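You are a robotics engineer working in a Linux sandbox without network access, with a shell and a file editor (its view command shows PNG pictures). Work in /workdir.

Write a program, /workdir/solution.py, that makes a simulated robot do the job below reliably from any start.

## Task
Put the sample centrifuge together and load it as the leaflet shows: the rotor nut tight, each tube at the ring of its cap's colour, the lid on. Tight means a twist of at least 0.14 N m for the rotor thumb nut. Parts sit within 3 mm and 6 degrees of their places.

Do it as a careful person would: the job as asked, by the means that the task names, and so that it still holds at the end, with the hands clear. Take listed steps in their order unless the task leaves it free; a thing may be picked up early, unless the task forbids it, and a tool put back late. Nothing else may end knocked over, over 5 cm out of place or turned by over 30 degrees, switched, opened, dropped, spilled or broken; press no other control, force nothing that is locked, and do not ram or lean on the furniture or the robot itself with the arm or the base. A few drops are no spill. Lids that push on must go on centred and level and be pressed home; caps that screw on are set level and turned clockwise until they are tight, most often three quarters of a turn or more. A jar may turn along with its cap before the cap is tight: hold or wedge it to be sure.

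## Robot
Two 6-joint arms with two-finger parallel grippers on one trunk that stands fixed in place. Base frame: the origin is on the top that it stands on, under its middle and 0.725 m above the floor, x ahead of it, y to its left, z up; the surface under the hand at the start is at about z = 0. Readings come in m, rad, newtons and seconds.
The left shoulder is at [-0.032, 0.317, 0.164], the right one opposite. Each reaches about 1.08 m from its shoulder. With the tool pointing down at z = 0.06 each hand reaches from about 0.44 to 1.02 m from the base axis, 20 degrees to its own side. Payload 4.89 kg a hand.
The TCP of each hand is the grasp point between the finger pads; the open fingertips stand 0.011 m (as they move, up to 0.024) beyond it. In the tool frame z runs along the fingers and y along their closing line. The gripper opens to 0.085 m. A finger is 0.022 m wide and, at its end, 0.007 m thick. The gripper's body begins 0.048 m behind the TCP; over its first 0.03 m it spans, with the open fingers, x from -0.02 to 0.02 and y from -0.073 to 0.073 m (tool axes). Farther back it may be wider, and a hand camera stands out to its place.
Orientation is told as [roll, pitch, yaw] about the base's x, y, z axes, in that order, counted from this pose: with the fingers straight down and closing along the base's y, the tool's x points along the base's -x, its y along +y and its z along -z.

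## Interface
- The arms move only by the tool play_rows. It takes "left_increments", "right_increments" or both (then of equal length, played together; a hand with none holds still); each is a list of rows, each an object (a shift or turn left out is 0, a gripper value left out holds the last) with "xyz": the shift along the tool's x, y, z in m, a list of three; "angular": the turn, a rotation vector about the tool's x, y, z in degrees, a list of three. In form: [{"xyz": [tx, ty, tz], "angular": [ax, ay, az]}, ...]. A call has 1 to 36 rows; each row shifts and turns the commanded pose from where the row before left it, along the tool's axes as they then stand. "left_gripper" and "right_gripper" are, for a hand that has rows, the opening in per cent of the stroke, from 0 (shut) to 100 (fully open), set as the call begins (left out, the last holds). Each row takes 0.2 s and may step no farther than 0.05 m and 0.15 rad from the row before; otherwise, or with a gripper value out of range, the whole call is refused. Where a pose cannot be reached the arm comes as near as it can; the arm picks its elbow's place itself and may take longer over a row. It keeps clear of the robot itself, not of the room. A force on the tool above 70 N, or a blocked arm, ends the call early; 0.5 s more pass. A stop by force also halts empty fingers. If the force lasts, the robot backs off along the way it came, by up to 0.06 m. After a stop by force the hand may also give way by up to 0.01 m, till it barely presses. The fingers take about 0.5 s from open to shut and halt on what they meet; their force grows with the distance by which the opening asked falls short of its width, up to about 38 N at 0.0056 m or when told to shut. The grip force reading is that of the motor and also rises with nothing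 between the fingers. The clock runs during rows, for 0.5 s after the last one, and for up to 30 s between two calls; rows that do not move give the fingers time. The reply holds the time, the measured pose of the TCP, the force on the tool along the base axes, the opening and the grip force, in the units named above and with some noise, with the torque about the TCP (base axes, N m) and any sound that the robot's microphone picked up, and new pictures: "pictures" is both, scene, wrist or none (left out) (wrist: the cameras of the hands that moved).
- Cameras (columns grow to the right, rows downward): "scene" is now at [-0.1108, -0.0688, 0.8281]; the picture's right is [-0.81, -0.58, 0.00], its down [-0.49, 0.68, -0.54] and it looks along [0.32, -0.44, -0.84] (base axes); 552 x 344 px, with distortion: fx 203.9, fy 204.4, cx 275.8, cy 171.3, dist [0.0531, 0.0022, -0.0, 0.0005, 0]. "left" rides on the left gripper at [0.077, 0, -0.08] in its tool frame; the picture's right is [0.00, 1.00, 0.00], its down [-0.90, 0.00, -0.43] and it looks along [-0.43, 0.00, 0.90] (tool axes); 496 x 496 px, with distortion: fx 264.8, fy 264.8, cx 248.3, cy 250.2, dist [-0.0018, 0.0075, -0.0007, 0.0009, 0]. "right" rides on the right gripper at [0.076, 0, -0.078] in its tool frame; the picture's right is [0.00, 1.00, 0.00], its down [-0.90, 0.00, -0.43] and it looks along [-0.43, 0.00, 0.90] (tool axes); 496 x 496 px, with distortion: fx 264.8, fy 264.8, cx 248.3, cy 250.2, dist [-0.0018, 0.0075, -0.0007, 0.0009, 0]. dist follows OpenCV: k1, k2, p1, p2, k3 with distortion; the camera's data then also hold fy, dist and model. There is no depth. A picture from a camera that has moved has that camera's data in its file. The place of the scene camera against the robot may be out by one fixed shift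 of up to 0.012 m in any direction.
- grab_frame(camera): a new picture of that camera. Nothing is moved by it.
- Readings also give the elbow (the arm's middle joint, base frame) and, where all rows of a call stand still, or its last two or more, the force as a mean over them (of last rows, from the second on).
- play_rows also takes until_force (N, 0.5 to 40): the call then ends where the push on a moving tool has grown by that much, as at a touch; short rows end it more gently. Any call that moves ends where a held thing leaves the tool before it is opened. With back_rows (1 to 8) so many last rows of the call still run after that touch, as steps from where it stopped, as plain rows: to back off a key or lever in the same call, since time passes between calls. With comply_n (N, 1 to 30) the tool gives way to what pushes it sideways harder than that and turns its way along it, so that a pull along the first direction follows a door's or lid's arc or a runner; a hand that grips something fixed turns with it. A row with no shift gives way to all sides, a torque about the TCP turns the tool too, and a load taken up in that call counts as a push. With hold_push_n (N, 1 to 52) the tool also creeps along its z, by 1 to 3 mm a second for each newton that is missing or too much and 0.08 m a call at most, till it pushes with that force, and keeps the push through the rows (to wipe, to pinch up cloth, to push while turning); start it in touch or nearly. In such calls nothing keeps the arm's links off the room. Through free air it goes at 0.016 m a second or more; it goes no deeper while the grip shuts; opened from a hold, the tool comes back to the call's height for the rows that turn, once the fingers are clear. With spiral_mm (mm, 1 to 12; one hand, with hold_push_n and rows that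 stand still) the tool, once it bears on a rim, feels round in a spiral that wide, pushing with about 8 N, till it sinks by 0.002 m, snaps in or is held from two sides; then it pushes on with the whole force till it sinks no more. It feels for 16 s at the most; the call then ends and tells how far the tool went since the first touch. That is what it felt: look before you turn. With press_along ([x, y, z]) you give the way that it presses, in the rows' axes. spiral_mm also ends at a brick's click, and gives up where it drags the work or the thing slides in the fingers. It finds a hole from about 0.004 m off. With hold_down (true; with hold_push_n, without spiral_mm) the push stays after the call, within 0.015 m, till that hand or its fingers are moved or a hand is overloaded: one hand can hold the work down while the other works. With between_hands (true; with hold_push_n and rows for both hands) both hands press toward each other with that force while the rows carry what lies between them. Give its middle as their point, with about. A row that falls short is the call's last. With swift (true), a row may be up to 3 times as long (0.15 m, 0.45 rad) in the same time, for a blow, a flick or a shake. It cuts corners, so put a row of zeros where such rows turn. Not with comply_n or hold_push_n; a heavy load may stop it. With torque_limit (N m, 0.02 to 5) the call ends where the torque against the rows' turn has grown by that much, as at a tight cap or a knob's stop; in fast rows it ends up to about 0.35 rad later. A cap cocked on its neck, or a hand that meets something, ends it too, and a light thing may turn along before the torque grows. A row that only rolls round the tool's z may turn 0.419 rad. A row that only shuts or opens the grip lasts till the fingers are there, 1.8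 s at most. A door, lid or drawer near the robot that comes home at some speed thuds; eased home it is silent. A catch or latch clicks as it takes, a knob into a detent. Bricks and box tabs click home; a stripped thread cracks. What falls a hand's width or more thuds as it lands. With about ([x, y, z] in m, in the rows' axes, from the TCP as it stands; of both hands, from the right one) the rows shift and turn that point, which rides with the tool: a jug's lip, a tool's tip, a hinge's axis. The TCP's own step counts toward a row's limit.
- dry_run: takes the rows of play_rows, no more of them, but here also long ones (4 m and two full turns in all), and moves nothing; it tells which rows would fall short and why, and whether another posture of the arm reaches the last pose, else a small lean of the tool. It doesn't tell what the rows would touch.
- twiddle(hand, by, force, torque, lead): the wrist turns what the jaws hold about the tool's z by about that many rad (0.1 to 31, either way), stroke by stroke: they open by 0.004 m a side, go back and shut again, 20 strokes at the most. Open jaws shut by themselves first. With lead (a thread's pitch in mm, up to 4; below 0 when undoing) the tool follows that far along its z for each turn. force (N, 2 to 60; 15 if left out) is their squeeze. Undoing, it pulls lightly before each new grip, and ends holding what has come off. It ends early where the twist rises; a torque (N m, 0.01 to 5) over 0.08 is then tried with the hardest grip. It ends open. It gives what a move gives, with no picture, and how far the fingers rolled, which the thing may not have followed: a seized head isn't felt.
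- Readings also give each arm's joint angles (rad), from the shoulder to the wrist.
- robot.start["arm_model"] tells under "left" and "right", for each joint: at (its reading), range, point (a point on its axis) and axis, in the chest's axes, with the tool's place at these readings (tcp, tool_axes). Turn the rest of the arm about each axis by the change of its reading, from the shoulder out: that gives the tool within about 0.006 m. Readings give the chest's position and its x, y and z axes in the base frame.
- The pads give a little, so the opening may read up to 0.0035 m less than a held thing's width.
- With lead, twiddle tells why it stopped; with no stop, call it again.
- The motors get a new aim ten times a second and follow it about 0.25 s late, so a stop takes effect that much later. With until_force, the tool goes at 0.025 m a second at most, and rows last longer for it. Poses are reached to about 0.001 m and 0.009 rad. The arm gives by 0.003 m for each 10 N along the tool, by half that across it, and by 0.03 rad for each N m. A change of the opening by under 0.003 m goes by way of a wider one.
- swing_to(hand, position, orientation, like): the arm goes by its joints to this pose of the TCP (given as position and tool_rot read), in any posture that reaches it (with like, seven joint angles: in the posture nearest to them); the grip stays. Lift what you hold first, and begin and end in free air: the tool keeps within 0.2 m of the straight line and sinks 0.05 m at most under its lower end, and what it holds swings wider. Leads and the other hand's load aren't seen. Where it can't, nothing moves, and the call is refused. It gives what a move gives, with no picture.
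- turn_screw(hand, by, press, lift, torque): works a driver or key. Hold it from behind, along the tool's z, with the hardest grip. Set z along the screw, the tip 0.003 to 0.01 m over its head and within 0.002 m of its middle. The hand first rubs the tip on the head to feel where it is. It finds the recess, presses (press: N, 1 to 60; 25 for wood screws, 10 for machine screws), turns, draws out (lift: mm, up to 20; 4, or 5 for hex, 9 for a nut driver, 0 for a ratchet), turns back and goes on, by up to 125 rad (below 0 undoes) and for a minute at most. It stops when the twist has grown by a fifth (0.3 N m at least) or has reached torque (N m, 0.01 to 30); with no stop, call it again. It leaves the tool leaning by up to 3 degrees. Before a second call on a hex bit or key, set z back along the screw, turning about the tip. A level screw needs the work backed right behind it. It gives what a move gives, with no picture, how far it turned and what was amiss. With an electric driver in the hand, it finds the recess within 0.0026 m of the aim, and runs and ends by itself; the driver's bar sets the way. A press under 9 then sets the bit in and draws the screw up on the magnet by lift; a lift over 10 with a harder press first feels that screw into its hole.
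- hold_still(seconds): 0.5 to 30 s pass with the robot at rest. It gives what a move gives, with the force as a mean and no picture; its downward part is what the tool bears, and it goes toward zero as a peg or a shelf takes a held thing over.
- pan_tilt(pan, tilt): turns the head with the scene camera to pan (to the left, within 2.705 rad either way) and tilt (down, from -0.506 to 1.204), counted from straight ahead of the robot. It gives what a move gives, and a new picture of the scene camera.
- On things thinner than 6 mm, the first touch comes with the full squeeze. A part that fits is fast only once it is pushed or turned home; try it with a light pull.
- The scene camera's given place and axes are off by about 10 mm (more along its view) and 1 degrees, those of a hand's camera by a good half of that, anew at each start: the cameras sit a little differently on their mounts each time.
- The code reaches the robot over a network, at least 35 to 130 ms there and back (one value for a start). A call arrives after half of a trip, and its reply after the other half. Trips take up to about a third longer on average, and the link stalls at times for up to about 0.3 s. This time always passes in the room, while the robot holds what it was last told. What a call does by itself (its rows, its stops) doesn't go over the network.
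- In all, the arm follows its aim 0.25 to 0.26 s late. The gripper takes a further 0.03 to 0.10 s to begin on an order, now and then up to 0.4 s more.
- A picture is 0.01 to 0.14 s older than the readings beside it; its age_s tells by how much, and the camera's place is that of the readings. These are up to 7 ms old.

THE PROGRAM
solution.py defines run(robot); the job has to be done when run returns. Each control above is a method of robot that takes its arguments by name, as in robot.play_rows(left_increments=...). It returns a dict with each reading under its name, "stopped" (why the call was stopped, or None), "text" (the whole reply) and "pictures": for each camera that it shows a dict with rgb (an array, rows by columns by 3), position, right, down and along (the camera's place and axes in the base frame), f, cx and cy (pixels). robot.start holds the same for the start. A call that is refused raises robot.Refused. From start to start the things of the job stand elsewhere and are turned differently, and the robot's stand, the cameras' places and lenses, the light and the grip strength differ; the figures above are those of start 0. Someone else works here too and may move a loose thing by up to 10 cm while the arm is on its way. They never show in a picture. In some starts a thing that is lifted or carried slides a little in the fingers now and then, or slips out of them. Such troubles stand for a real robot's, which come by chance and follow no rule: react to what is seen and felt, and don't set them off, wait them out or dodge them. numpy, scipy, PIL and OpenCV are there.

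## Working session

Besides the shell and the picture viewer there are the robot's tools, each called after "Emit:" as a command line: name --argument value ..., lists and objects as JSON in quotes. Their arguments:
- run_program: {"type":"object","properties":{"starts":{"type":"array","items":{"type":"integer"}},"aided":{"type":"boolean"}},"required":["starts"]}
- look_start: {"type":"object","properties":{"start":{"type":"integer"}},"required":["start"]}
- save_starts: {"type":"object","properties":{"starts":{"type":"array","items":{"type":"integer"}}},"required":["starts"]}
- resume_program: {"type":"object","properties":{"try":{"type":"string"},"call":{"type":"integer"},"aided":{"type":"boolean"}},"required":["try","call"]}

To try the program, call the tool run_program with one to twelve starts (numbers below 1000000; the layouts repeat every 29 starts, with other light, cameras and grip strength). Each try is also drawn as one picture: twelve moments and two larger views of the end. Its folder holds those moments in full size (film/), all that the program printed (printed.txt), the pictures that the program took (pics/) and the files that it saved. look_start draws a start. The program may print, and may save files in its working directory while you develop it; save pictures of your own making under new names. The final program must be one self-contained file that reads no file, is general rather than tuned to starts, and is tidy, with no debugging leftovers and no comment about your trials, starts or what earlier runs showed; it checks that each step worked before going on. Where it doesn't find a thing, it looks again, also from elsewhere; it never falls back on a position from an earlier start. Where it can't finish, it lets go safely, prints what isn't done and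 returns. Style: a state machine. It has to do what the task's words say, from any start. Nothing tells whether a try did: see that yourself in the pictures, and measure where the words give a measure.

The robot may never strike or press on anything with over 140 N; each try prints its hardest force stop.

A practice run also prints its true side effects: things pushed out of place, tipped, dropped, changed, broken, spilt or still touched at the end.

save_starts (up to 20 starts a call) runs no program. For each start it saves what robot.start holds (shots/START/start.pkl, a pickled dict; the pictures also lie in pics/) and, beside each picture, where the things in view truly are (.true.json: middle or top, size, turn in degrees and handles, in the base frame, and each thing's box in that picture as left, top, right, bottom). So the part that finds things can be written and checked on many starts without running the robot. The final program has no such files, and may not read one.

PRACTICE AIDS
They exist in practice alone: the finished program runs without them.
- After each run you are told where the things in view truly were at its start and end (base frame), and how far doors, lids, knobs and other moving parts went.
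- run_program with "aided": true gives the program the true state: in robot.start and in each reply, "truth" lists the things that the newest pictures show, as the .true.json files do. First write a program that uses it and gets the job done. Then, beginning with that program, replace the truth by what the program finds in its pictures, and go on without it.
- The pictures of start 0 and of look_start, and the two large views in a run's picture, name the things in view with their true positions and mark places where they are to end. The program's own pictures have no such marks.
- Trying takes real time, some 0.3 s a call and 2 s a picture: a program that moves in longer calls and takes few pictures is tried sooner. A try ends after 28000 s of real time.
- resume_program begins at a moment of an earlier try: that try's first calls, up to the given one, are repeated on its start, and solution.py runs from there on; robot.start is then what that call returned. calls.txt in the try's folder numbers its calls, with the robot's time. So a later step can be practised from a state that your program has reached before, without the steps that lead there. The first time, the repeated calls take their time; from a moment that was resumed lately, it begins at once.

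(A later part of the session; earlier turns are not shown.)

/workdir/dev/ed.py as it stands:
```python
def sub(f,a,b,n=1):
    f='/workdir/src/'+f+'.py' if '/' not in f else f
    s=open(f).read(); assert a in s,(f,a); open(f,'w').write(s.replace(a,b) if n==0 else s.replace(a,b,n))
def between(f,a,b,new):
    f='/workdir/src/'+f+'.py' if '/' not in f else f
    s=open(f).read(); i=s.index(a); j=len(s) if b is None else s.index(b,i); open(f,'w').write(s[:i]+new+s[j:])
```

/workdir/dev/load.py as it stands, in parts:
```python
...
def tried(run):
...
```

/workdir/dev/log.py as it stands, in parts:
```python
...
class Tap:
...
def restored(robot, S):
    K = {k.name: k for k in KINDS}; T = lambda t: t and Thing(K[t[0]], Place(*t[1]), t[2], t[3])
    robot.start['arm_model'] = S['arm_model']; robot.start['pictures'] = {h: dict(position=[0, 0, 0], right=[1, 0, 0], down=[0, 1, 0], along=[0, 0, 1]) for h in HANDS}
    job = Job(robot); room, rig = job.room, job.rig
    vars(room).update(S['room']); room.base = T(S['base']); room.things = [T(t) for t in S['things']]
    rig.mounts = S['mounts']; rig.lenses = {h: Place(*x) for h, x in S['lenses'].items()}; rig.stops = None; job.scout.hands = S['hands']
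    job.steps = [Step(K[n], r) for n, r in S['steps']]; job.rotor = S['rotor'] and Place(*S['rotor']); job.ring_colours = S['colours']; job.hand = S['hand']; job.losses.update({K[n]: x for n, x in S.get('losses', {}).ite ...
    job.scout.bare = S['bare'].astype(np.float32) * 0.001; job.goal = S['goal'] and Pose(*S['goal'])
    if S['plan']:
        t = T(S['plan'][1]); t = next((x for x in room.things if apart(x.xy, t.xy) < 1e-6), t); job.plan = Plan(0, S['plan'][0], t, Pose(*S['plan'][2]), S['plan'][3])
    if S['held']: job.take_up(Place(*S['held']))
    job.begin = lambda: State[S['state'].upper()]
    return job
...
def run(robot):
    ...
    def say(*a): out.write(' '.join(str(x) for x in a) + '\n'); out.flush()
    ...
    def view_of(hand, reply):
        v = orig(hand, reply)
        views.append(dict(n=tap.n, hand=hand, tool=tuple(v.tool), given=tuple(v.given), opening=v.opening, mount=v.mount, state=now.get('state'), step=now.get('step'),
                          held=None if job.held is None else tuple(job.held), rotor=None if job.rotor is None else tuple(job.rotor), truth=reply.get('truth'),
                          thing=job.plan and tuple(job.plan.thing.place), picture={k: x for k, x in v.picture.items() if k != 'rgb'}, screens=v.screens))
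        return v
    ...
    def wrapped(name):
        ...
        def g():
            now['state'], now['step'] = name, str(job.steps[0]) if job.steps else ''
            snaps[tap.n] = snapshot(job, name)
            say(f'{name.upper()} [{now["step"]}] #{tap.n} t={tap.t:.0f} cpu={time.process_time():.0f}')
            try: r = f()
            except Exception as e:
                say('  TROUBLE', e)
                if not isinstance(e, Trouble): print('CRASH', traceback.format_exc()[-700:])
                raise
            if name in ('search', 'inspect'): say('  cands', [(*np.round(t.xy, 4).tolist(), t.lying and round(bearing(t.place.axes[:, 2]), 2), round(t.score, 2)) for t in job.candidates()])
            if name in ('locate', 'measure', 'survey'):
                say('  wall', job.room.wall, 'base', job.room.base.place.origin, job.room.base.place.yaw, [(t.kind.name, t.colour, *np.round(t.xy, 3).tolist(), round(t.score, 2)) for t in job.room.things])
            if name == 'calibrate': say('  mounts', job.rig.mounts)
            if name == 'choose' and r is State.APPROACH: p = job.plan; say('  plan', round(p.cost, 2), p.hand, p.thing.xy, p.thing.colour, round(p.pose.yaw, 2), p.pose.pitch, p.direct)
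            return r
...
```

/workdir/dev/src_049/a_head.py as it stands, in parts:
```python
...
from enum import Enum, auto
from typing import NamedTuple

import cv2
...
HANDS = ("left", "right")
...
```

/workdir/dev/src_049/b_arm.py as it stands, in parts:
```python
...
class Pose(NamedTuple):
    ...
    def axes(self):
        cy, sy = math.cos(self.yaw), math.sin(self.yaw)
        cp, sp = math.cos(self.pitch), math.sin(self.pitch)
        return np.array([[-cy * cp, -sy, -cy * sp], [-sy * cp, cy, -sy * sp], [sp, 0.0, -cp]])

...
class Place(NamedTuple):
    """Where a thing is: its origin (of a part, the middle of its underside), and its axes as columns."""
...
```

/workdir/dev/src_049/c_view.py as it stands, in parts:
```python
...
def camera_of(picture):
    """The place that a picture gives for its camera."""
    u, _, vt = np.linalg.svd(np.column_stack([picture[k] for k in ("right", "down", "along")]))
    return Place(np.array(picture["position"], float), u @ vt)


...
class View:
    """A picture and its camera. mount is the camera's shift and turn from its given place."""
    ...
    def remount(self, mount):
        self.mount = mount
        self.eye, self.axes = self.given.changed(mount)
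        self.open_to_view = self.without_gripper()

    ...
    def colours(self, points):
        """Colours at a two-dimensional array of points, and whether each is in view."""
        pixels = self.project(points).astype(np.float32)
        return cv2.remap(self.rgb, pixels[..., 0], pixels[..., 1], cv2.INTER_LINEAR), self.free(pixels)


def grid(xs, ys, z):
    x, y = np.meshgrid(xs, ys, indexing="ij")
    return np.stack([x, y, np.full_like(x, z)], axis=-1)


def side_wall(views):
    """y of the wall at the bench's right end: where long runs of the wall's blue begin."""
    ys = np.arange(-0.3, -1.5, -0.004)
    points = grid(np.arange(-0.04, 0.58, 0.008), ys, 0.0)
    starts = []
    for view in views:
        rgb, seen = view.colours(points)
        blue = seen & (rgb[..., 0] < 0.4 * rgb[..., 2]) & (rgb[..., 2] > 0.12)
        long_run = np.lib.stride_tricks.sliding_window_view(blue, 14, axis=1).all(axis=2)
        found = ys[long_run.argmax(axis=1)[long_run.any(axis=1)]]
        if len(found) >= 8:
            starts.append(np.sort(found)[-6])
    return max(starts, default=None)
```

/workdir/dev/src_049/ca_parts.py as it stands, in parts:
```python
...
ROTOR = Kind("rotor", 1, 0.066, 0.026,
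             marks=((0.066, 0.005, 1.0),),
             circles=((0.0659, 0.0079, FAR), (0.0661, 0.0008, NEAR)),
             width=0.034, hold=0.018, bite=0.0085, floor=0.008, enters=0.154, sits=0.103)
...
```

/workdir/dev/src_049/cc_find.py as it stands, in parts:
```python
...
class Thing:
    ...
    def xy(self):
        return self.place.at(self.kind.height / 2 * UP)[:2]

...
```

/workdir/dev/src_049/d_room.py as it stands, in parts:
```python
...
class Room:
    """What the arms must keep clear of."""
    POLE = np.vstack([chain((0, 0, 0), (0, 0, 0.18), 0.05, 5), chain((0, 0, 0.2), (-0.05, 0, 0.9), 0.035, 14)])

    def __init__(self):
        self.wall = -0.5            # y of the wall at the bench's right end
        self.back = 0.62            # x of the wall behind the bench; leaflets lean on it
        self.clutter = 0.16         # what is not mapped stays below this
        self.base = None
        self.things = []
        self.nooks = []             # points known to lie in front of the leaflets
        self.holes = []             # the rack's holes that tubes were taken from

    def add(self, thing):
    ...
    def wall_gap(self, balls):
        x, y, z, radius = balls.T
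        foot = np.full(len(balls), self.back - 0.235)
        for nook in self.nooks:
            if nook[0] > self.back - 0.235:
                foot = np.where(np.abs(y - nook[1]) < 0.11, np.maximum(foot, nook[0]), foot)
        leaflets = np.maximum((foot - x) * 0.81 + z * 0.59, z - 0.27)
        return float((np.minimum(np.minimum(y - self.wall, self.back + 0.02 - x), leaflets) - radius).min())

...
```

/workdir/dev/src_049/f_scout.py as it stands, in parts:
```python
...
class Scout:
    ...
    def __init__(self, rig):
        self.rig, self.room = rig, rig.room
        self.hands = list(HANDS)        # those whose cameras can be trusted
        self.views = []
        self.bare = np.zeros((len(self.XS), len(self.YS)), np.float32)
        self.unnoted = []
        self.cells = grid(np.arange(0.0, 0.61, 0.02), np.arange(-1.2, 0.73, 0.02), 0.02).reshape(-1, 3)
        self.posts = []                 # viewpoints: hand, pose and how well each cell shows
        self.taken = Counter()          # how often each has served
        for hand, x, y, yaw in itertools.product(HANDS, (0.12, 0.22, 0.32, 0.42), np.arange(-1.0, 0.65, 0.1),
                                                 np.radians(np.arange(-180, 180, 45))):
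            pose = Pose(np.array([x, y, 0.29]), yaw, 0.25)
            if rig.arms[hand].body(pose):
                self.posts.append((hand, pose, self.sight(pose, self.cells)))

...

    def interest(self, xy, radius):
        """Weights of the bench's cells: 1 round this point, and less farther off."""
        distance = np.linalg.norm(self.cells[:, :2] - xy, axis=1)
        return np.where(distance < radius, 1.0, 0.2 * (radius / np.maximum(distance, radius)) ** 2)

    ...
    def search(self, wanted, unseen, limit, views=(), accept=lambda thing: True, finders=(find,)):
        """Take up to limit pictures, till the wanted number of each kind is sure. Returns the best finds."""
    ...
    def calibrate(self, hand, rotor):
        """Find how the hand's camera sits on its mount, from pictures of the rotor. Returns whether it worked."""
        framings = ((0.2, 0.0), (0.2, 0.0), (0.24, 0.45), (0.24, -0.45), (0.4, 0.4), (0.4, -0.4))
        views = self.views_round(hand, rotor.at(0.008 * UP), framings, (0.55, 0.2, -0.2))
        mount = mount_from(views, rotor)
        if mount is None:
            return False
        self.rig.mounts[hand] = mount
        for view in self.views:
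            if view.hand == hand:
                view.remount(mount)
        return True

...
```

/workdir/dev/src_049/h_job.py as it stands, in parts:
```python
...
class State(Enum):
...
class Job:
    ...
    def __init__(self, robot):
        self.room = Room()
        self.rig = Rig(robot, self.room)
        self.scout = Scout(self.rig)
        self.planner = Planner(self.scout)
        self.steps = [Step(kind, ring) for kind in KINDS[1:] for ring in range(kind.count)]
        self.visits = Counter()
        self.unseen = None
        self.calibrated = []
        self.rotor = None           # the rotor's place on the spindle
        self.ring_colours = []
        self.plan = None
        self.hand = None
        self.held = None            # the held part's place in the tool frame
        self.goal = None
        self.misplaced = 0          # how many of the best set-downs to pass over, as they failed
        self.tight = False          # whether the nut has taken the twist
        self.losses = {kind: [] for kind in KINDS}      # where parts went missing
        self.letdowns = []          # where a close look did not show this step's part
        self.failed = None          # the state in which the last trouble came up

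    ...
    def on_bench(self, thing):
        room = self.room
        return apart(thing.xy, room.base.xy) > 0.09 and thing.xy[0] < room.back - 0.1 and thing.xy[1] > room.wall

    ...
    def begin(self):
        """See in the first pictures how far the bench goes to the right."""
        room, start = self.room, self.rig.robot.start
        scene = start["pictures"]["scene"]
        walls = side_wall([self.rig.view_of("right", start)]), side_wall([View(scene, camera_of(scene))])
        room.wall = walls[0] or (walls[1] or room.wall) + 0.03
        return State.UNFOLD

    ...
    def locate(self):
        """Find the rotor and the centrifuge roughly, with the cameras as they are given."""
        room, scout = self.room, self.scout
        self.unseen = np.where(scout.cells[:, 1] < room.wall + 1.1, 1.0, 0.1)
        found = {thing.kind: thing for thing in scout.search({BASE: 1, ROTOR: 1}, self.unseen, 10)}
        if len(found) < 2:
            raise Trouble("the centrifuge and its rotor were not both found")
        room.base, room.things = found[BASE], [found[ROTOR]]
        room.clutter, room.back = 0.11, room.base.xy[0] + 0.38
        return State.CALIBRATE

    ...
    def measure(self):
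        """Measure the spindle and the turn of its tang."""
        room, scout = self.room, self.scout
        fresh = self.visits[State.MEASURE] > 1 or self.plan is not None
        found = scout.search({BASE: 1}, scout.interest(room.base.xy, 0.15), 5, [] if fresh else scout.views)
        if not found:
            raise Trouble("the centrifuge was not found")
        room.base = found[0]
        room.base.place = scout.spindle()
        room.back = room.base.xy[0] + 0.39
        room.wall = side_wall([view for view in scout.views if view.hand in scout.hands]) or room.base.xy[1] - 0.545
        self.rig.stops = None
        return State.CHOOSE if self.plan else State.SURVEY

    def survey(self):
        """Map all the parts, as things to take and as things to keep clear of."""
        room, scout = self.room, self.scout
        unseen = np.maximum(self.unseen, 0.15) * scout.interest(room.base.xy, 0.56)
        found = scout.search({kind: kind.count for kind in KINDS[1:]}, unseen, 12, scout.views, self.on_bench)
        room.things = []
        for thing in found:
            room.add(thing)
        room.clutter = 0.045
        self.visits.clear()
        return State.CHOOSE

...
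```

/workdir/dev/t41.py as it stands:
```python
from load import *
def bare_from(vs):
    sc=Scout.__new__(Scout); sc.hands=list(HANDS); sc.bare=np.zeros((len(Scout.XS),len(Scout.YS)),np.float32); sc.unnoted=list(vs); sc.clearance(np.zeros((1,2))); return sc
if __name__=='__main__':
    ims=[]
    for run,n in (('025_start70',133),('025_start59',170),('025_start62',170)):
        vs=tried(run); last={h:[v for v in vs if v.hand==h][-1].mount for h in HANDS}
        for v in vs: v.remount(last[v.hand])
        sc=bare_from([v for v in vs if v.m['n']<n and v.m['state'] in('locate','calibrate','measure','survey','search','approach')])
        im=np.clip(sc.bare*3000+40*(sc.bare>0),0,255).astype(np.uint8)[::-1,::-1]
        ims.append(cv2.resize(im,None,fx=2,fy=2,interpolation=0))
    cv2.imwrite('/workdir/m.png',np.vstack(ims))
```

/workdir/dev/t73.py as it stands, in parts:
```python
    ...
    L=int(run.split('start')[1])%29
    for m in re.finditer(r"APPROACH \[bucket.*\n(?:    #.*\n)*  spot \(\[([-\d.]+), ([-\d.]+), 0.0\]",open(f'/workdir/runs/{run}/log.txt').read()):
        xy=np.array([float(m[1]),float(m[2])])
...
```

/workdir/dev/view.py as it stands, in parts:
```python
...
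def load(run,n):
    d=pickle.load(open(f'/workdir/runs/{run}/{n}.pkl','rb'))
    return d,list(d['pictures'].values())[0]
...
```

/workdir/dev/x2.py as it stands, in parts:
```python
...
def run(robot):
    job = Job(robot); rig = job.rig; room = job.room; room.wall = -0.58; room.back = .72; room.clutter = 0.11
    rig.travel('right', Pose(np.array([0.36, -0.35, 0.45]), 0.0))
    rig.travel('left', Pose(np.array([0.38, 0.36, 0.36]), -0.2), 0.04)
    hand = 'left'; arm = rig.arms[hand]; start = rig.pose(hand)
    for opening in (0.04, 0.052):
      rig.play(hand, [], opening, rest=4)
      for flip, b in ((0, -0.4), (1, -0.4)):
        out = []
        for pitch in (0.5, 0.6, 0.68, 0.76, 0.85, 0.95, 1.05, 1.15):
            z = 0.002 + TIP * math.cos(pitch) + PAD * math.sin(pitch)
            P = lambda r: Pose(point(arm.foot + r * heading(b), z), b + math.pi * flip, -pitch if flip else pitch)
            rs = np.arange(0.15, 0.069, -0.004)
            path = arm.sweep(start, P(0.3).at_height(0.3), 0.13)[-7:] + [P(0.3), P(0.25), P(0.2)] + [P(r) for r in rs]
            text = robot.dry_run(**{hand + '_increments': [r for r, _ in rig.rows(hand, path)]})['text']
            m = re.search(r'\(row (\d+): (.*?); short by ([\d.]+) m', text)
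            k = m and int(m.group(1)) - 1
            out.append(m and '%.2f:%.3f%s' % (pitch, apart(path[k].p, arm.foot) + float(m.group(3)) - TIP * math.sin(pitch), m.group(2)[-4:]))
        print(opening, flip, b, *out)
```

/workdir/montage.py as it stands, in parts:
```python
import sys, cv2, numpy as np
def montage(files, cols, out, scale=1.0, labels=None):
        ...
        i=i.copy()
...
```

```bash
cd /workdir/dev; cat load.py off.py ed.py show.py snap.py; ls; ls ../runs/051_start221/pics | head
```

```text
import pickle,glob,sys,os
for f in sorted(glob.glob('/workdir/src/[a-z]*_*.py')): exec(compile(open(f).read(),f,'exec'))
sys.path.insert(0,'/workdir')
from montage import montage
np.set_printoptions(precision=4,suppress=True,linewidth=160)
def surveys():
    for f in sorted(glob.glob('/workdir/runs/00[89]_start*/log.pkl'),key=lambda f:int(f.split('start')[1].split('/')[0])):
        log,T,wall=pickle.load(open(f,'rb'))
        yield int(f.split('start')[1].split('/')[0]),[(h,View(p,camera_of(p),tool=Place(*tool),opening=op)) for h,p,tool,op,tr in log],T,wall
def bgr(v): return np.clip((v.rgb if hasattr(v,'rgb') else v)[...,::-1]*128,0,255).astype(np.uint8)
def tried(run):
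    d=glob.glob(f'/workdir/runs/{run}')[0]; out=[]; lens={}
    files=sorted((f for f in glob.glob(d+'/pics/*.png') if not os.path.basename(f).startswith('000') and 'scene' not in f),key=lambda f:int(os.path.basename(f).split('_')[0]))
    ms=[m for m in pickle.load(open(d+'/views.pkl','rb')) if m['n']]
    import json
    pos=[np.array(json.load(open(f[:-4]+'.json'))['position']) for f in files]; k=-1
    for m in ms:
        k=next(j for j in range(k+1,len(files)) if np.abs(pos[j]-m['picture']['position']).max()<3e-4); f=files[k]
        tool=Place(*m['tool'])
        if 'given' not in m: lens.setdefault(m['hand'],camera_of(m['picture']).within(tool))
        v=View(dict(m['picture'],rgb=cv2.imread(f)[...,::-1]),Place(*m['given']) if 'given' in m else lens[m['hand']].carried_by(tool),m['mount'],tool,m['opening'],m['hand'],m['screens']); v.m=m; v.file=f; out.append(v)
    if lens:
        mf=d+'/mounts.pkl'
        if not os.path.exists(mf):
            ms={}
            for h in HANDS:
                c=[v for v in out if v.hand==h and v.m['state']=='calibrate'][-6:]
                t=[t for v in c for t in v.m['truth'] if t['name']=='rotor'][0]
                ms[h]=mount_from(c,Place.upright(t['centre'],0))
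            pickle.dump(ms,open(mf,'wb'))
        ms=pickle.load(open(mf,'rb'))
        for v in out: v.remount(ms[v.hand])
    return out
def draw(v,kind,place,im=None,col=(0,255,0),scale=1):
    im=cv2.resize(bgr(v),None,fx=scale,fy=scale,interpolation=cv2.INTER_CUBIC) if im is None else im
    pts,_=outline(kind,(v.eye-place.origin)@place.axes)
    for u in v.project(place.at(pts)): cv2.circle(im,tuple(np.rint((u+.5)*scale-.5).astype(int).tolist()),0 if scale<2 else 1,col,-1)
    return im
# offline job from a snapshot
from load import *
import time
exec(open('/workdir/dev/log.py').read())
from t41 import bare_from
class Fake:
    Refused=KeyError
def offline(run,call,rebare=True):
    snaps,bare,am=pickle.load(open(f'/workdir/runs/{run}/snaps.pkl','rb'))
    S=dict(snaps[call],bare=bare,arm_model=am); r=Fake()
    r.start={'left_position':[0.3,0.6,0.5],'left_tool_rot':[0,0,0.6],'right_position':[0.35,-0.6,0.36],'right_tool_rot':[0,0,-0.6],'left_width':.085,'right_width':.085,'left_joint angles':[0]*7,'right_joint angles':[0]*7}
    job=restored(r,S)
    if rebare:
        vs=tried(run)
        for v in vs: v.remount(S['mounts'][v.hand])
        job.scout.bare=bare_from([v for v in vs if v.m['n']<=call and v.m['state'] in('locate','calibrate','measure','survey','search','approach')]).bare
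    return job
def show(p): return p and (round(p.cost,1),p.hand,p.thing.xy.round(3).tolist(),round(float(p.pose.yaw),2),p.pose.pitch,p.direct)
def sub(f,a,b,n=1):
    f='/workdir/src/'+f+'.py' if '/' not in f else f
    s=open(f).read(); assert a in s,(f,a); open(f,'w').write(s.replace(a,b) if n==0 else s.replace(a,b,n))
def between(f,a,b,new):
    f='/workdir/src/'+f+'.py' if '/' not in f else f
    s=open(f).read(); i=s.index(a); j=len(s) if b is None else s.index(b,i); open(f,'w').write(s[:i]+new+s[j:])
from load import *
run=sys.argv[1]; ns=[int(a) for a in sys.argv[3:]]; cols=int(sys.argv[2])
vs={v.m['n']:v for v in tried(run)}
ims=[]
for n in ns:
    im=bgr(vs[n]).copy(); cv2.putText(im,f"{n} {vs[n].m['state']} {vs[n].m['step']}",(5,20),0,0.6,(0,255,255),2); ims.append(im)
while len(ims)%cols: ims.append(np.zeros_like(ims[0]))
cv2.imwrite('/workdir/m.png',np.vstack([np.hstack(ims[i:i+cols]) for i in range(0,len(ims),cols)]))
# usage: snap.py RUN CALL  -> dev/snap_.py
import sys,pickle,zlib,base64
snaps,bare,am=pickle.load(open(f'/workdir/runs/{sys.argv[1]}/snaps.pkl','rb'))
S=dict(snaps[int(sys.argv[2])],bare=bare,arm_model=am); print(S['state'],S['steps'][:1])
if len(sys.argv)>3: S['state']=sys.argv[3]
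open('/workdir/dev/snap_.py','w').write("\nimport zlib, base64\nSNAP = pickle.loads(zlib.decompress(base64.b64decode(%r)))\n"%base64.b64encode(zlib.compress(pickle.dumps(S))).decode())
det.pkl
drop.py
drop2.py
e1.py
e40.py
e41.py
e42.py
e43.py
e44.py
e45.py
ed.py
fit0.py
h.py
inhand.pkl
lib.py
load.py
log.py
m1.py
m2.py
m3.py
m4.py
m5.py
m6.py
m7.py
m8.py
m_left2.npy
m_right2.npy
mounts.pkl
mounts2.pkl
new.txt
o0
o1
off.py
old.txt
p.py
p1.py
short.py
show.py
snap.py
snap_.py
src_022
src_032
src_043
src_049
t1.py
t10.py
t11.py
t12.out
t12.py
t13.py
t14.py
t15.py
t16.py
t17.py
t18.py
t19.py
t2.py
t20.py
t21.py
t22.py
t23.py
t24.py
t25.py
t26.py
t27.py
t28.py
t29.py
t3.py
t4.py
t40.py
t41.py
t42.py
t43.py
t44.py
t45.py
t46.py
t5.py
t50.py
t51.py
t52.py
t53.py
t54.py
t55.py
t56.py
t57.py
t58.py
t6.py
t60.py
t61.py
t62.py
t63.py
t64.py
t64_0.out
t64_1.out
t65.py
t66.py
t67.py
t68.py
t7.py
t70.py
t71.py
t72.py
t73.py
t74.py
t8.py
t9.py
table.py
truth.py
view.py
x1.py
x2.py
z1.py
z2.py
z3.py
000_left.json
000_left.png
000_right.json
000_right.png
000_scene.json
000_scene.png
002_left.json
002_left.png
005_left.json
005_left.png
```

```bash
cd /workdir/dev; cat > t75.py <<'E'
from load import *
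import re, json
def foot(view, points):
    rgb, seen = view.colours(points)
    blue = seen & (rgb[..., 0] < 0.4 * rgb[..., 2]) & (rgb[..., 2] > 0.12)
    long_run = np.lib.stride_tricks.sliding_window_view(blue, 14, axis=1).all(axis=2)
    found = long_run.argmax(axis=1)[long_run.any(axis=1)]
    return points[0, np.sort(found)[5]] if len(found) >= 8 else None
side = grid(np.arange(-0.04, 0.58, 0.008), np.arange(-0.3, -1.5, -0.004), 0.0)
def f(x): return '  -  ' if x is None else '%+.3f' % x
for d in sorted(glob.glob('/workdir/runs/0[45][0159]_*')):
    run = os.path.basename(d)
    if not os.path.exists(d + '/views.pkl'): continue
    t = open(d + '/log.txt').read(); m = re.findall(r'  wall (\S+) base \[\s*(\S+)\s+(\S+)', t)
    if len(m) < 3: continue
    bx, by = float(m[1][1]), float(m[1][2])
    snaps = pickle.load(open(d + '/snaps.pkl', 'rb'))[0]; mounts = snaps[max(snaps)]['mounts']
    vs = [v for v in tried(run) if v.m['state'] in ('locate', 'calibrate', 'measure', 'survey')]
    st = {}
    for c in ('left', 'right', 'scene'):
        p = json.load(open(f'{d}/pics/000_{c}.json')); p['rgb'] = cv2.imread(f'{d}/pics/000_{c}.png')[..., ::-1]
        st[c] = View(p, camera_of(p))
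    back = grid(np.arange(0.4, 1.2, 0.004), np.arange(by - 0.5, by + 0.9, 0.008), 0.0).swapaxes(0, 1)
    S = lambda v: (lambda p: None if p is None else p[1] - by + 0.56)(foot(v, side))
    B = lambda v: (lambda p: None if p is None else p[0] - bx - 0.39)(foot(v, back))
    raw = [S(st[c]) for c in st], [B(st[c]) for c in st]
    for v in vs: v.remount(mounts[v.hand])
    for c in HANDS: st[c].remount(mounts[c])
    res = []
    for states in (('locate', 'calibrate', 'measure'), ('survey',)):
        w = [v for v in vs if v.m['state'] in states]
        res.append((sorted(x for x in map(S, w) if x is not None), sorted(x for x in map(B, w) if x is not None)))
    print(run[4:], 'side', *map(f, raw[0]), '| cal', f(S(st['right'])), '|', *[f'{len(r[0])}:{f(max(r[0], default=None))}' for r in res],
          ' back', *map(f, raw[1]), '| cal', f(B(st['left'])), f(B(st['right'])), '|', *[f'{len(r[1])}:{f(min(r[1], default=None))},{f(np.median(r[1]) if r[1] else None)}' for r in res])
E
python3 t75.py
```

```text
start200 side   -   +0.026 +0.014 | cal +0.006 | 0:  -   2:+0.010  back +0.034 +0.018 +0.026 | cal +0.030 +0.026 | 1:+0.034,+0.034 1:+0.030,+0.030
start201 side   -   +0.004 +0.020 | cal +0.008 | 0:  -   2:+0.008  back +0.024 -0.096 +0.020 | cal +0.028 -0.096 | 2:+0.028,+0.028 0:  -  ,  -  
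start203 side   -   +0.008 +0.044 | cal +0.008 | 0:  -   1:+0.008  back +0.024 -0.100 -0.004 | cal +0.028 -0.088 | 2:+0.032,+0.032 0:  -  ,  -  
start205 side   -   +0.012 +0.004 | cal +0.008 | 1:+0.008 2:+0.008  back +0.024 +0.028 +0.000 | cal +0.028 +0.028 | 0:  -  ,  -   1:+0.028,+0.028
start206 side   -   +0.002 -0.026 | cal +0.006 | 0:  -   4:+0.130  back +0.028 +0.024 +0.048 | cal +0.028 +0.028 | 0:  -  ,  -   2:+0.028,+0.028
start207 side   -     -   -0.052 | cal   -   | 2:+0.008 0:  -    back +0.020 +0.036 +0.044 | cal +0.028 +0.028 | 0:  -  ,  -   0:  -  ,  -  
start208 side   -   +0.010 +0.026 | cal +0.006 | 1:+0.010 1:+0.010  back +0.026 +0.030 +0.022 | cal +0.030 +0.026 | 0:  -  ,  -   1:+0.026,+0.026
start210 side   -   +0.002 +0.018 | cal +0.006 | 0:  -   1:+0.010  back +0.030 +0.030 +0.030 | cal +0.030 +0.026 | 1:+0.034,+0.034 1:+0.026,+0.026
start211 side   -   +0.006 -0.006 | cal +0.006 | 0:  -   1:+0.006  back +0.028 +0.028 +0.068 | cal +0.028 +0.028 | 0:  -  ,  -   0:  -  ,  -  
start1190 side   -   +0.040 -0.020 | cal +0.040 | 0:  -   2:+0.008  back +0.044 -0.100 +0.032 | cal +0.028 -0.112 | 1:+0.032,+0.032 0:  -  ,  -  
start204 side   -   +0.008 +0.008 | cal +0.008 | 0:  -   2:+0.008  back +0.028 +0.180 +0.032 | cal +0.028 +0.160 | 0:  -  ,  -   0:  -  ,  -  
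start206 side   -   +0.002 -0.026 | cal +0.006 | 0:  -   2:+0.010  back +0.028 +0.024 +0.048 | cal +0.028 +0.028 | 0:  -  ,  -   3:+0.028,+0.028
start209 side   -   +0.014 -0.002 | cal +0.006 | 0:  -   2:+0.010  back +0.028 +0.024 +0.016 | cal +0.028 +0.024 | 0:  -  ,  -   0:  -  ,  -  
start212 side   -     -   -0.020 | cal   -   | 0:  -   2:+0.008  back +0.036 +0.112 +0.048 | cal +0.028 +0.104 | 0:  -  ,  -   0:  -  ,  -  
start213 side   -   +0.008 -0.004 | cal +0.008 | 0:  -   1:+0.008  back +0.036 -0.008 +0.056 | cal +0.028 -0.012 | 0:  -  ,  -   0:  -  ,  -  
start214 side   -   -0.000 -0.020 | cal +0.008 | 0:  -   3:+0.008  back +0.020 +0.036 +0.056 | cal +0.028 +0.032 | 1:+0.068,+0.068 0:  -  ,  -  
start215 side   -   -0.000 -0.004 | cal +0.008 | 1:-0.000 1:+0.008  back +0.032 -0.008 +0.040 | cal +0.028 -0.012 | 2:+0.028,+0.030 0:  -  ,  -  
start216 side   -   +0.006 +0.034 | cal +0.010 | 1:-0.002 1:+0.006  back +0.044 +0.028 +0.000 | cal +0.028 +0.028 | 2:+0.028,+0.032 0:  -  ,  -  
start217 side   -   +0.012 +0.032 | cal +0.008 | 0:  -   1:+0.008  back +0.058 +0.030 +0.050 | cal +0.058 +0.026 | 0:  -  ,  -   1:+0.026,+0.026
start218 side   -   +0.004 -0.004 | cal +0.008 | 0:  -   1:+0.008  back +0.024 +0.288 +0.024 | cal +0.028 +0.304 | 0:  -  ,  -   0:  -  ,  -  
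start219 side   -   +0.012 +0.020 | cal +0.008 | 0:  -   1:+0.008  back +0.028 -0.036 +0.028 | cal +0.028 -0.040 | 0:  -  ,  -   0:  -  ,  -  
start220 side   -   -0.002 -0.006 | cal +0.006 | 1:-0.002 1:+0.006  back +0.026 +0.030 +0.046 | cal +0.030 +0.026 | 0:  -  ,  -   0:  -  ,  -  
start221 side   -   +0.010 -0.006 | cal +0.006 | 1:-0.002 1:+0.010  back +0.036 +0.036 +0.056 | cal +0.028 +0.028 | 1:+0.032,+0.032 0:  -  ,  -  
start222 side   -   +0.002 -0.022 | cal +0.006 | 1:+0.002 1:+0.010  back +0.030 +0.034 +0.022 | cal +0.026 +0.026 | 2:+0.030,+0.032 1:+0.026,+0.026
start223 side   -     -   -0.032 | cal   -   | 0:  -   4:+0.008  back +0.012 +0.020 -0.000 | cal +0.028 +0.032 | 2:+0.028,+0.040 0:  -  ,  -  
start224 side   -   +0.004 +0.028 | cal +0.004 | 0:  -   2:+0.008  back +0.024 +0.020 +0.028 | cal +0.028 +0.028 | 0:  -  ,  -   0:  -  ,  -  
start225 side   -   +0.492 -0.032 | cal +0.492 | 0:  -   3:+0.008  back +0.024 -0.228 +0.068 | cal +0.028 -0.228 | 1:+0.032,+0.032 1:+0.028,+0.028
start226 side   -   -0.004 +0.028 | cal +0.008 | 0:  -   1:+0.008  back +0.020 -0.132 +0.024 | cal +0.028 -0.132 | 0:  -  ,  -   0:  -  ,  -  
start227 side   -   +0.004 +0.020 | cal +0.008 | 1:-0.000 1:+0.008  back +0.024 +0.028 +0.032 | cal +0.028 +0.028 | 1:+0.036,+0.036 0:  -  ,  -  
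```

```bash
cd /workdir/dev; cat > t75.py <<'E'
from load import *
import re, json
def foot(view, points):
    rgb, seen = view.colours(points)
    blue = seen & (rgb[..., 0] < 0.4 * rgb[..., 2]) & (rgb[..., 2] > 0.12)
    long_run = np.lib.stride_tricks.sliding_window_view(blue, 14, axis=1).all(axis=2)
    found = long_run.argmax(axis=1)[long_run.any(axis=1)]
    return points[0, np.sort(found)[5]] if len(found) >= 8 else None
side = grid(np.arange(-0.04, 0.58, 0.008), np.arange(-0.3, -1.5, -0.004), 0.0)
def f(x): return '  - ' if x is None else '%+4.0f' % (1000*x)
for d in sorted(glob.glob('/workdir/runs/0[345][01259]_*')):
    run = os.path.basename(d)
    if not os.path.exists(d + '/views.pkl') or not os.path.exists(d + '/snaps.pkl'): continue
    t = open(d + '/log.txt').read(); m = re.findall(r'  wall (\S+) base \[\s*(\S+)\s+(\S+)', t)
    if len(m) < 3: continue
    bx, by = float(m[1][1]), float(m[1][2])
    snaps = pickle.load(open(d + '/snaps.pkl', 'rb'))[0]; last = snaps[max(snaps)]; mounts = last['mounts']
    vs = [v for v in tried(run) if v.m['state'] in ('locate', 'calibrate', 'measure', 'survey')]
    st = {}
    for c in ('left', 'right', 'scene'):
        p = json.load(open(f'{d}/pics/000_{c}.json')); p['rgb'] = cv2.imread(f'{d}/pics/000_{c}.png')[..., ::-1]
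        cam = camera_of(p); tool = None
        if c != 'scene':
            lens = Place(*last['lenses'][c]); ax = cam.axes @ lens.axes.T; tool = Place(cam.origin - ax @ lens.origin, ax)
        st[c] = View(p, cam, tool=tool)
    back = grid(np.arange(0.4, 1.2, 0.004), np.arange(by - 0.5, by + 0.9, 0.008), 0.0).swapaxes(0, 1)
    S = lambda v: (lambda p: None if p is None else p[1] - by + 0.56)(foot(v, side))
    B = lambda v: (lambda p: None if p is None else p[0] - bx - 0.418)(foot(v, back))
    raw = [S(st[c]) for c in st], [B(st[c]) for c in st]
    for v in vs: v.remount(mounts[v.hand])
    for c in HANDS: st[c].remount(mounts[c])
    vs = [st['left'], st['right']] + vs
    L = lambda g: ' '.join('%.0f' % (1000*x) for x in map(g, vs) if x is not None)
    print(run[9:].rjust(4), 'side', *map(f, raw[0][1:]), '|', L(S).ljust(18), 'back', *map(f, raw[1]), '|', L(B))
E
python3 t75.py
```

```text
 115 side   +8  +16 | 8 8 8              back   +0   +8  -16 | 0 0
 117 side   +4  -48 | 4 8 8 8            back   -8  -16   +0 | 0 0 0
 120 side   +8   -4 | 8 8 4 8 8          back  -24   -8  +40 | 0 0 0
  80 side  +16  +20 | 8 8 8              back   -4   -8   -0 | -0 -0
 118 side   +4  +20 | 8 8 8 8 8          back   +4   +8   -8 | 0 0 4
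 119 side  +18  +26 | 6                  back   -4   -0   -0 | 4 -0 -0
 122 side   +2  +14 | 6 6                back   +8   -4   +8 | -0 -0
 123 side   +6  +14 | 6 10 10 6          back   +6   +6   -2 | 2 -2
 124 side  +14  +18 | 6 10               back   +0   -4   +0 | 0 0 4
 125 side  +20  +28 | 8 8                back   +4   -4  +16 | -0 -0
 126 side   -0  -12 | 4                  back   +4   -0  +28 | -0 -0
 128 side   +8   +4 | 8 8 8 8            back   -4  -12   +8 | 0 0 0
 139 side  +12  +32 | 8 8                back   -8   -0  +28 | 4
 200 side  +26  +14 | 6 10 10            back   +6  -10   -2 | 2 -2 6 2
 201 side   +4  +20 | 8 8 8              back   -4   +4   -8 | -0 -0 -0 -0
 203 side   +8  +44 | 8 8                back   -4  -12  -32 | -0 4 4
 205 side  +12   +4 | 8 8 8 8            back   -4   +0  -28 | 0 0 0
 206 side   +2  -26 | 6 6 10 6 130       back   +0   -4  +20 | 0 0 0 0
 207 side   -   -52 | 8 -4               back   -8   +8  +16 | -0 -0
 208 side  +10  +26 | 6 10 10            back   -2   +2   -6 | 2 -2 -2
 210 side   +2  +18 | 6 10               back   +2   +2   +2 | 2 -2 6 -2
 211 side   +6   -6 | 6 6                back   +0   +0  +40 | 0 0
1190 side  +40  -20 | 40 8 8             back  +16  -84   +4 | 0 -100 4
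 204 side   +8   +8 | 8 8 8              back   -0   -    +4 | -0
 206 side   +2  -26 | 6 10 6             back   -0   -4  +20 | -0 -0 -0 -0 -0
 209 side  +14   -2 | 6 10 6             back   +0   -4  -12 | 0 0
 212 side   -   -20 | 8 8                back   +8   -   +20 | -0
 213 side   +8   -4 | 8 8                back  +12   -8  +28 | -0 -0
 214 side   -0  -20 | 8 8 8 8            back   -8  +32  +28 | -0 4 40
 215 side   -0   -4 | 8 -0 8             back   +4  +12  +12 | -0 -0 -0 4
 216 side   +6  +34 | 10 -2 6            back  +16   +0  -28 | 0 0 0 8
 217 side  +12  +32 | 8 8                back +134   +2  +22 | 102 -2 -2
 218 side   +4   -4 | 8 8                back   -4 +260   -4 | 0
 219 side  +12  +20 | 8 8                back   -0   -0   -0 | -0 -0
 220 side   -2   -6 | 6 -2 6             back   -2   +2  +18 | 2 -2
 221 side  +10   -6 | 6 -2 10            back   +8   +8  +28 | 0 0 4
 222 side   +2  -22 | 6 2 10             back   +2   +6   -6 | -2 -2 2 6 -2
 223 side   -   -32 | 8 8 8 8            back  -16   -8  -28 | -0 4 24 -0
 224 side   +4  +28 | 4 8 8              back   -4   -8   -0 | -0 -0
 225 side   +8  -32 | 8 8 8 8            back   -4   +4  +40 | 0 4 4 0
 226 side   -4  +28 | 8 8                back   -8  +20   -4 | 0 0
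 227 side   +4  +20 | 8 -0 8             back   -4   +0   +4 | 0 0 8
```

```bash
cd /workdir/dev; cat > e50.py <<'E'
from ed import *
sub('a_head', "from typing import NamedTuple\n", "from statistics import median_low\nfrom typing import NamedTuple\n")
between('c_view', "def side_wall(views):", None, '''def wall_foot(views, points, axis):
    """The coordinate at which long runs of the walls' blue begin along the rows of this grid, or None."""
    starts = []
    for view in views:
        rgb, seen = view.colours(points)
        blue = seen & (rgb[..., 0] < 0.4 * rgb[..., 2]) & (rgb[..., 2] > 0.12)
        long_run = np.lib.stride_tricks.sliding_window_view(blue, 14, axis=1).all(axis=2)
        found = np.sort(long_run.argmax(axis=1)[long_run.any(axis=1)])
        if len(found) >= 8:
            starts.append(found[5])
    return points[0, median_low(starts), axis] if starts else None
''')
sub('d_room', '''        self.wall = -0.5            # y of the wall at the bench's right end
        self.back = 0.62            # x of the wall behind the bench; leaflets lean on it
''', '''        self.wall = -0.5            # y of the wall at the bench's right end; till it is seen, close by the arm
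        self.back = 0.65            # x of the wall behind the bench, likewise; leaflets lean on it
''')
sub('d_room', '''        foot = np.full(len(balls), self.back - 0.235)
        for nook in self.nooks:
            if nook[0] > self.back - 0.235:
                foot = np.where(np.abs(y - nook[1]) < 0.11, np.maximum(foot, nook[0]), foot)
''', '''        foot = np.full(len(balls), self.back - self.LEAFLETS)
        for nook in self.nooks:
            if nook[0] > self.back - self.LEAFLETS:
                foot = np.where(np.abs(y - nook[1]) < 0.11, np.maximum(foot, nook[0]), foot)
''')
sub('d_room', "self.back + 0.02 - x)", "self.back - 0.008 - x)")
sub('d_room', '''0.035, 14)])

    def __init__''', '''0.035, 14)])
    LEAFLETS = 0.263    # how far from the wall the foot of a leaning leaflet may be

    def __init__''')
sub('f_scout', '''        self.views = []
        self.bare''', '''        self.views = []
        start = rig.robot.start
        self.first_views = [rig.view_of(hand, start) for hand in HANDS]
        self.overview = View(start["pictures"]["scene"], camera_of(start["pictures"]["scene"]))
        self.bare''')
sub('f_scout', '''    def interest(self, xy, radius):''', '''    def map_walls(self):
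        """Put the walls where the pictures so far show them. The head's picture is good to a few centimetres only."""
        room, views = self.room, [view for view in self.first_views + self.views if view.hand in self.hands]
        rightward = grid(np.arange(-0.04, 0.58, 0.008), np.arange(-0.3, -1.5, -0.004), 0.0)
        rough = wall_foot([self.overview], rightward, 1)
        room.wall = wall_foot(views, rightward, 1) or (rough + 0.03 if rough else room.wall)
        forward = grid(np.arange(0.4, 1.2, 0.004), room.wall + np.arange(0.06, 1.46, 0.008), 0.0).swapaxes(0, 1)
        room.back = wall_foot([self.overview, *views], forward, 0) or room.back

    def interest(self, xy, radius):''')
sub('f_scout', "        for view in self.views:\n            if view.hand == hand:", "        for view in self.first_views + self.views:\n            if view.hand == hand:")
between('h_job', '''        """See in the first pictures how far''', "        return State.UNFOLD", '''        """See in the first pictures where the walls are."""
        self.scout.map_walls()
''')
sub('h_job', "room.back - 0.1 and", "room.back - 0.13 and")
sub('h_job', "        room.clutter, room.back = 0.11, room.base.xy[0] + 0.38\n", "        room.clutter = 0.11\n")
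between('h_job', "        room.back = room.base.xy[0] + 0.39\n", "        self.rig.stops = None", "        scout.map_walls()\n")
sub('h_job', "        room.clutter = 0.045\n", "        room.clutter = 0.045\n        scout.map_walls()\n")
sub('/workdir/dev/log.py', "say('  wall', job.room.wall, 'base'", "say('  wall', job.room.wall, 'base'")
sub('/workdir/dev/log.py', "            if name == 'calibrate': say(", "            if name in ('locate', 'measure', 'survey'): say('  walls off %.3f %.3f' % (job.room.wall - job.room.base.xy[1] + 0.56, job.room.back - job.room.base.xy[0] - 0.418))\n            if name == 'calibrate': say(")
sub('/workdir/dev/log.py', "robot.start['pictures'] = {h: dict(position=[0, 0, 0], right=[1, 0, 0], down=[0, 1, 0], along=[0, 0, 1]) for h in HANDS}", "robot.start['pictures'] = {h: dict(position=[0, 0, 0], right=[1, 0, 0], down=[0, 1, 0], along=[0, 0, 1], rgb=np.zeros((496, 496, 3), np.uint8), f=260, cx=248, cy=248) for h in (*HANDS, 'scene')}")
E
python3 e50.py; cd ..; grep -n "back\b" src/*.py | grep -i "room\|self.back"; sed -n '/def measure/,/def candidates/p' src/h_job.py
```

```text
src/d_room.py:19:        self.back = 0.65            # x of the wall behind the bench, likewise; leaflets lean on it
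src/d_room.py:41:        foot = np.full(len(balls), self.back - self.LEAFLETS)
src/d_room.py:43:            if nook[0] > self.back - self.LEAFLETS:
src/d_room.py:46:        return float((np.minimum(np.minimum(y - self.wall, self.back - 0.008 - x), leaflets) - radius).min())
src/d_room.py:374:        """Draw this arm back so that the other one can get out of the way of these poses."""
src/f_scout.py:58:        room.back = wall_foot([self.overview, *views], forward, 0) or room.back
src/h_job.py:95:        return apart(thing.xy, room.base.xy) > 0.09 and thing.xy[0] < room.back - 0.13 and thing.xy[1] > room.wall
    def measure(self):
        """Measure the spindle and the turn of its tang."""
        room, scout = self.room, self.scout
        fresh = self.visits[State.MEASURE] > 1 or self.plan is not None
        found = scout.search({BASE: 1}, scout.interest(room.base.xy, 0.15), 5, [] if fresh else scout.views)
        if not found:
            raise Trouble("the centrifuge was not found")
        room.base = found[0]
        room.base.place = scout.spindle()
        scout.map_walls()
        self.rig.stops = None
        return State.CHOOSE if self.plan else State.SURVEY

    def survey(self):
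        """Map all the parts, as things to take and as things to keep clear of."""
        room, scout = self.room, self.scout
        unseen = np.maximum(self.unseen, 0.15) * scout.interest(room.base.xy, 0.56)
        found = scout.search({kind: kind.count for kind in KINDS[1:]}, unseen, 12, scout.views, self.on_bench)
        room.things = []
        for thing in found:
            room.add(thing)
        room.clutter = 0.045
        scout.map_walls()
        self.visits.clear()
        return State.CHOOSE

    # taking a part

    def candidates(self):
        def measured(guess):
            return max((fit([view], ROTOR, guess.changed(np.array([0, 0, 0, 0, 0, turn])), (0.002, 0.002, 0, 0, 0, 0.03))
                        for turn in (0.0, 0.05, -0.05)), key=lambda each: each.match)

        seen = measured(self.rotor)
        if seen.match < 0.4:
            moved = [measured(Place.upright(thing.xy, ROTOR.sits, self.rotor.yaw + wrap(thing.place.yaw - self.rotor.yaw, math.pi)))
                     for thing in find(view, ROTOR, self.rotor.origin, 0.13, ROTOR.sits)[:1]]
            if not moved or moved[0].match < 0.6:
                raise Trouble("the rotor does not show where it was")
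            seen = moved[0]
        self.rotor = seen.place
        self.room.base.place = self.room.base.place._replace(origin=point(seen.place.origin, 0.0))

    def fit(self):
        """Lower the part onto its seat, feeling for the hole or the tang where it catches."""
        rig, hand, kind, goal = self.rig, self.hand, self.kind, self.goal
        goal = goal.shifted(rig.settle(hand, goal.shifted((kind.enters - kind.sits + 0.004) * UP), self.held.origin))
        if kind is BUCKET:
            goal = goal.shifted(max(0.0, ROTOR_TOP + 0.0025 - fingertip_z(goal)) * UP)
        push = {"press_along": (-UP @ goal.axes).tolist(), "hold_push_n": 9}
        short = self.lower(goal, 7)
        for turn in (0.0, 0.0, 0.06, -0.06) if kind is ROTOR else (0.0,):
            if short > 0.004:
                if turn:
                    rig.slide(hand, put_pose(self.held, self.seat().origin + (short + 0.003) * UP, goal.yaw + turn), 0.003)
                rig.play(hand, [], rest=5, spiral_mm=3, **push)
                short = self.lower(rig.pose(hand).at_height(goal.p[2]), 7)
        if short > 0.004:
            raise Trouble(f"the {kind.name} stays {1000 * short:.0f} mm above its seat")
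        if kind is LID:
            rig.play(hand, [], rest=6, **push)
            rig.slide(hand, rig.pose(hand).at_height(goal.p[2] + short))
        self.let_go(0.012)
        rig.slide(hand, rig.pose(hand).shifted(0.075 * UP), 0.015)
        self.tight = False
        return State.CHECK

    def tighten(self):
        """Spin the nut down with the wrist till it takes the twist."""
        rig = self.rig
        middle = point(self.rotor.origin, NUT_TIGHT + 0.0075 + TIP)
        turns = []
        for hand in self.scout.hands:
            gaps = [rig.gap(hand, Pose(middle, yaw), 0.05, skip=[self.room.base], low=True) for yaw in YAWS]
            turns += [(self.planner.strain(hand, Pose(middle, yaw), gap) + np.mean(np.less(gaps, 0)) * 3, hand, yaw)
                      for yaw, gap in zip(YAWS, gaps) if gap > Rig.SAFE]
        if not turns:
            raise Trouble("no hand reaches the nut")
        _, self.hand, yaw = min(turns)
        pose = Pose(middle, yaw)
        self.find_rotor(rig.look_from(self.hand, pose.shifted(0.07 * UP), NUT.width + SLACK, [pose]))
        pose = Pose(point(self.rotor.origin, middle[2]), yaw)
        pose = pose.shifted(rig.settle(self.hand, pose.shifted(0.025 * UP)))
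        for _ in range(6):
            if rig.slide(self.hand, pose, 0.005, until_force=6)["stopped"]:
                raise Trouble("the fingers met something beside the nut")
            reply = rig.call("twiddle", self.hand, hand=self.hand, by=25, force=15, torque=self.TWIST, lead=1.25)
            if rig.width(self.hand) < NUT.width:
                raise Trouble("the nut is not between the fingers")
            if "twist" in (reply["stopped"] or ""):
                rig.slide(self.hand, rig.pose(self.hand).shifted(0.07 * UP), 0.015)
                self.tight, self.visits[State.CHECK] = True, 0
                return State.CHECK
            pose = Pose(point(rig.pose(self.hand).p, middle[2]), rig.pose(self.hand).yaw)
        raise Trouble("the nut turns without getting tight")

    def check(self):
        """See in a picture that the part is home."""
        kind, seat = self.kind, self.seat()
        views = self.scout.views_over(self.hand, seat.at(kind.height * UP), self.visits[State.CHECK] > 1)
        if kind is ROTOR:
            home = self.check_rotor(views[0])
        else:
            if kind is not LID:
                self.find_rotor(views[0])
            heights = [kind.sits] if kind is not NUT else [NUT_TIGHT] if self.tight else np.linspace(NUT.sits, NUT_TIGHT, 3)
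            home = any(is_home(views, kind, Place.upright(self.seat().origin, z), self.colour) for z in heights)
        if not home:
            self.tight = False
            raise Trouble(f"the {kind.name} does not show in its place")
        if kind is NUT and not self.tight:
            return State.TIGHTEN
        if kind is LID:
            self.room.add(Thing(LID, seat, 1.0))
        self.steps.pop(0)
        self.visits.clear()
        self.letdowns = []
        return State.CHOOSE if self.steps else State.FINISH

    def check_rotor(self, view):
        """Whether the rotor sits level and low on the spindle. Reads the colours of its rings."""
        for thing in find(view, ROTOR, self.room.base.xy, 0.01, ROTOR.sits)[:1]:
            seen = fit([view], ROTOR, thing.place, (0.002, 0.002, 0.004, 0.03, 0.03, 0.05))
            if seen.match > 0.6 and abs(seen.place.origin[2] - ROTOR.sits) < 0.003:
                self.rotor = Place.upright(seen.place.origin, ROTOR.sits, seen.place.yaw)
                rims = [band(view, self.rotor.at(middle), 0.0145, 0.0165) for middle in ring_middles()]
                shares = [[tinted(rim, colour).mean() for colour in COLOURS] for rim in rims]
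                self.ring_colours = [COLOURS[index] for index in linear_sum_assignment(
                    np.repeat(shares, 2, axis=1), maximize=True)[1] // 2]
                return True
        return False

    # trouble and the end

    def rise(self):
        """Lift the working hand straight up, clear of what it was at."""
        rig, hand = self.rig, self.hand
        pose = rig.pose(hand)
        lowest = min([pose.p[2] - TIP, *(placed(rig.loads[hand], pose)[:, 2] - 0.01)])
        for rise in np.arange(CARRY_Z - lowest, 0.0, -0.02):
            if rig.gap(hand, pose.shifted(rise * UP), rig.width(hand)) > Rig.SAFE:
                rig.slide(hand, pose.shifted(rise * UP), 0.015, rest=1)
                break

    def recover(self):
        """Get clear, see what the fingers hold, and take up the step again from there."""
        self.visits[State.RECOVER] -= 1
        if self.failed in (State.LOCATE, State.CALIBRATE):
            return State.LOCATE
        if self.failed in (State.MEASURE, State.SURVEY) or self.hand is None:
            return self.failed
        if self.failed is State.RECOVER:
            return State.FINISH
        dropped = self.held is not None and not self.holds()
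        here = self.rig.pose(self.hand).p[:2]
        if dropped or self.failed is State.CHECK:
            self.note_loss(here)
        if dropped:
            self.let_go()
        self.rise()
        if self.held is not None:
            return State.SET_DOWN if self.failed is State.SET_DOWN else State.CARRY
        if dropped:
            return State.CHECK if apart(here, self.seat().origin) < 0.04 else State.SEARCH
        if self.failed is State.TIGHTEN or self.failed is State.CHECK and self.visits[State.CHECK] % 3:
            return State.CHECK
        if self.failed in (State.APPROACH, State.GRIP):
            self.planner.failures.append((self.hand, self.plan.pose))
        return State.SEARCH if self.failed is State.CHECK else State.CHOOSE

    def finish(self):
        """Put what is still held back where it was taken, and take both hands clear."""
        rig = self.rig
        if self.held is not None:
            rig.travel(self.hand, lifted(self.plan.pose, self.plan.thing))
            self.release(self.plan.pose)
        for hand in HANDS:
            if rig.pose(hand).p[2] < 0.33:
                rig.retire(hand, rig.rests_clear_of(hand, rig.balls(rig.other(hand))))
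        return State.END


def run(robot):
    Job(robot).run()
```

```bash
cd /workdir/dev; cat > e51.py <<'E'
from ed import *
sub('h_job', '''        self.misplaced = 0
        return State.CHOOSE
''', '''        self.misplaced = 0
        return State.MEASURE if kind is ROTOR and self.visits[State.FIT] else State.CHOOSE
''')
sub('h_job', '"""Measure the spindle and the turn of its tang."""', '"""Measure the spindle and the turn of its tang: at first, and again if the rotor would not go on."""')
E
python3 e51.py; cd ..; python3 - <<'E'
import glob,re
import numpy as np
for d in sorted(glob.glob('runs/0[2-5]*')):
    try: L=open(d+'/log.txt').read().split('\n')
    except: continue
    m=re.findall(r'  wall (\S+) base \[\s*(\S+)\s+(\S+)','\n'.join(L))
    if not m: continue
    b=np.array([float(m[-1][1]),float(m[-1][2])]); st=''; tg=None
    for l in L:
        if re.match(r'[A-Z_]+ \[',l): st=l
        if 'left the tool' in l and l.startswith('    #'):
            p=np.array([float(x) for x in re.search(r' p\[([^\]]*)\]',l).group(1).split()])
            print(d[5:], st.split('#')[0], 'dist %.3f z %.3f'%(np.linalg.norm(p[:2]-b),p[2]), re.search(r'row \d+',l).group(0), 'of', l.split()[2])
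E
```

```text
025_start70 GRIP [bucket 1]  dist 0.219 z 0.141 row 6 of 6
026_start76 GRIP [rotor]  dist 0.227 z 0.104 row 6 of 6
026_start88 GRIP [washer]  dist 0.181 z 0.097 row 6 of 6
027_start86 CARRY [rotor]  dist 0.219 z 0.250 row 7 of 15
031_start80 GRIP [bucket 5]  dist 0.467 z 0.123 row 6 of 6
032_start123 SET_DOWN [nut]  dist 0.219 z 0.076 row 3 of 19
042_start139 GRIP [bucket 1]  dist 0.390 z 0.146 row 6 of 6
042_start139 GRIP [bucket 3]  dist 0.244 z 0.099 row 6 of 6
045_start200 CARRY [bucket 4]  dist 0.158 z 0.231 row 7 of 13
045_start205 CARRY [bucket 5]  dist 0.117 z 0.236 row 20 of 35
045_start205 SET_DOWN [bucket 5]  dist 0.168 z 0.214 row 31 of 36
045_start207 GRIP [bucket 4]  dist 0.304 z 0.141 row 6 of 6
049_start206 GRIP [washer]  dist 0.200 z 0.095 row 6 of 6
050_start215 CARRY [bucket 3]  dist 0.238 z 0.300 row 7 of 17
050_start217 CARRY [washer]  dist 0.355 z 0.253 row 7 of 19
050_start219 GRIP [bucket 1]  dist 0.344 z 0.142 row 6 of 6
```

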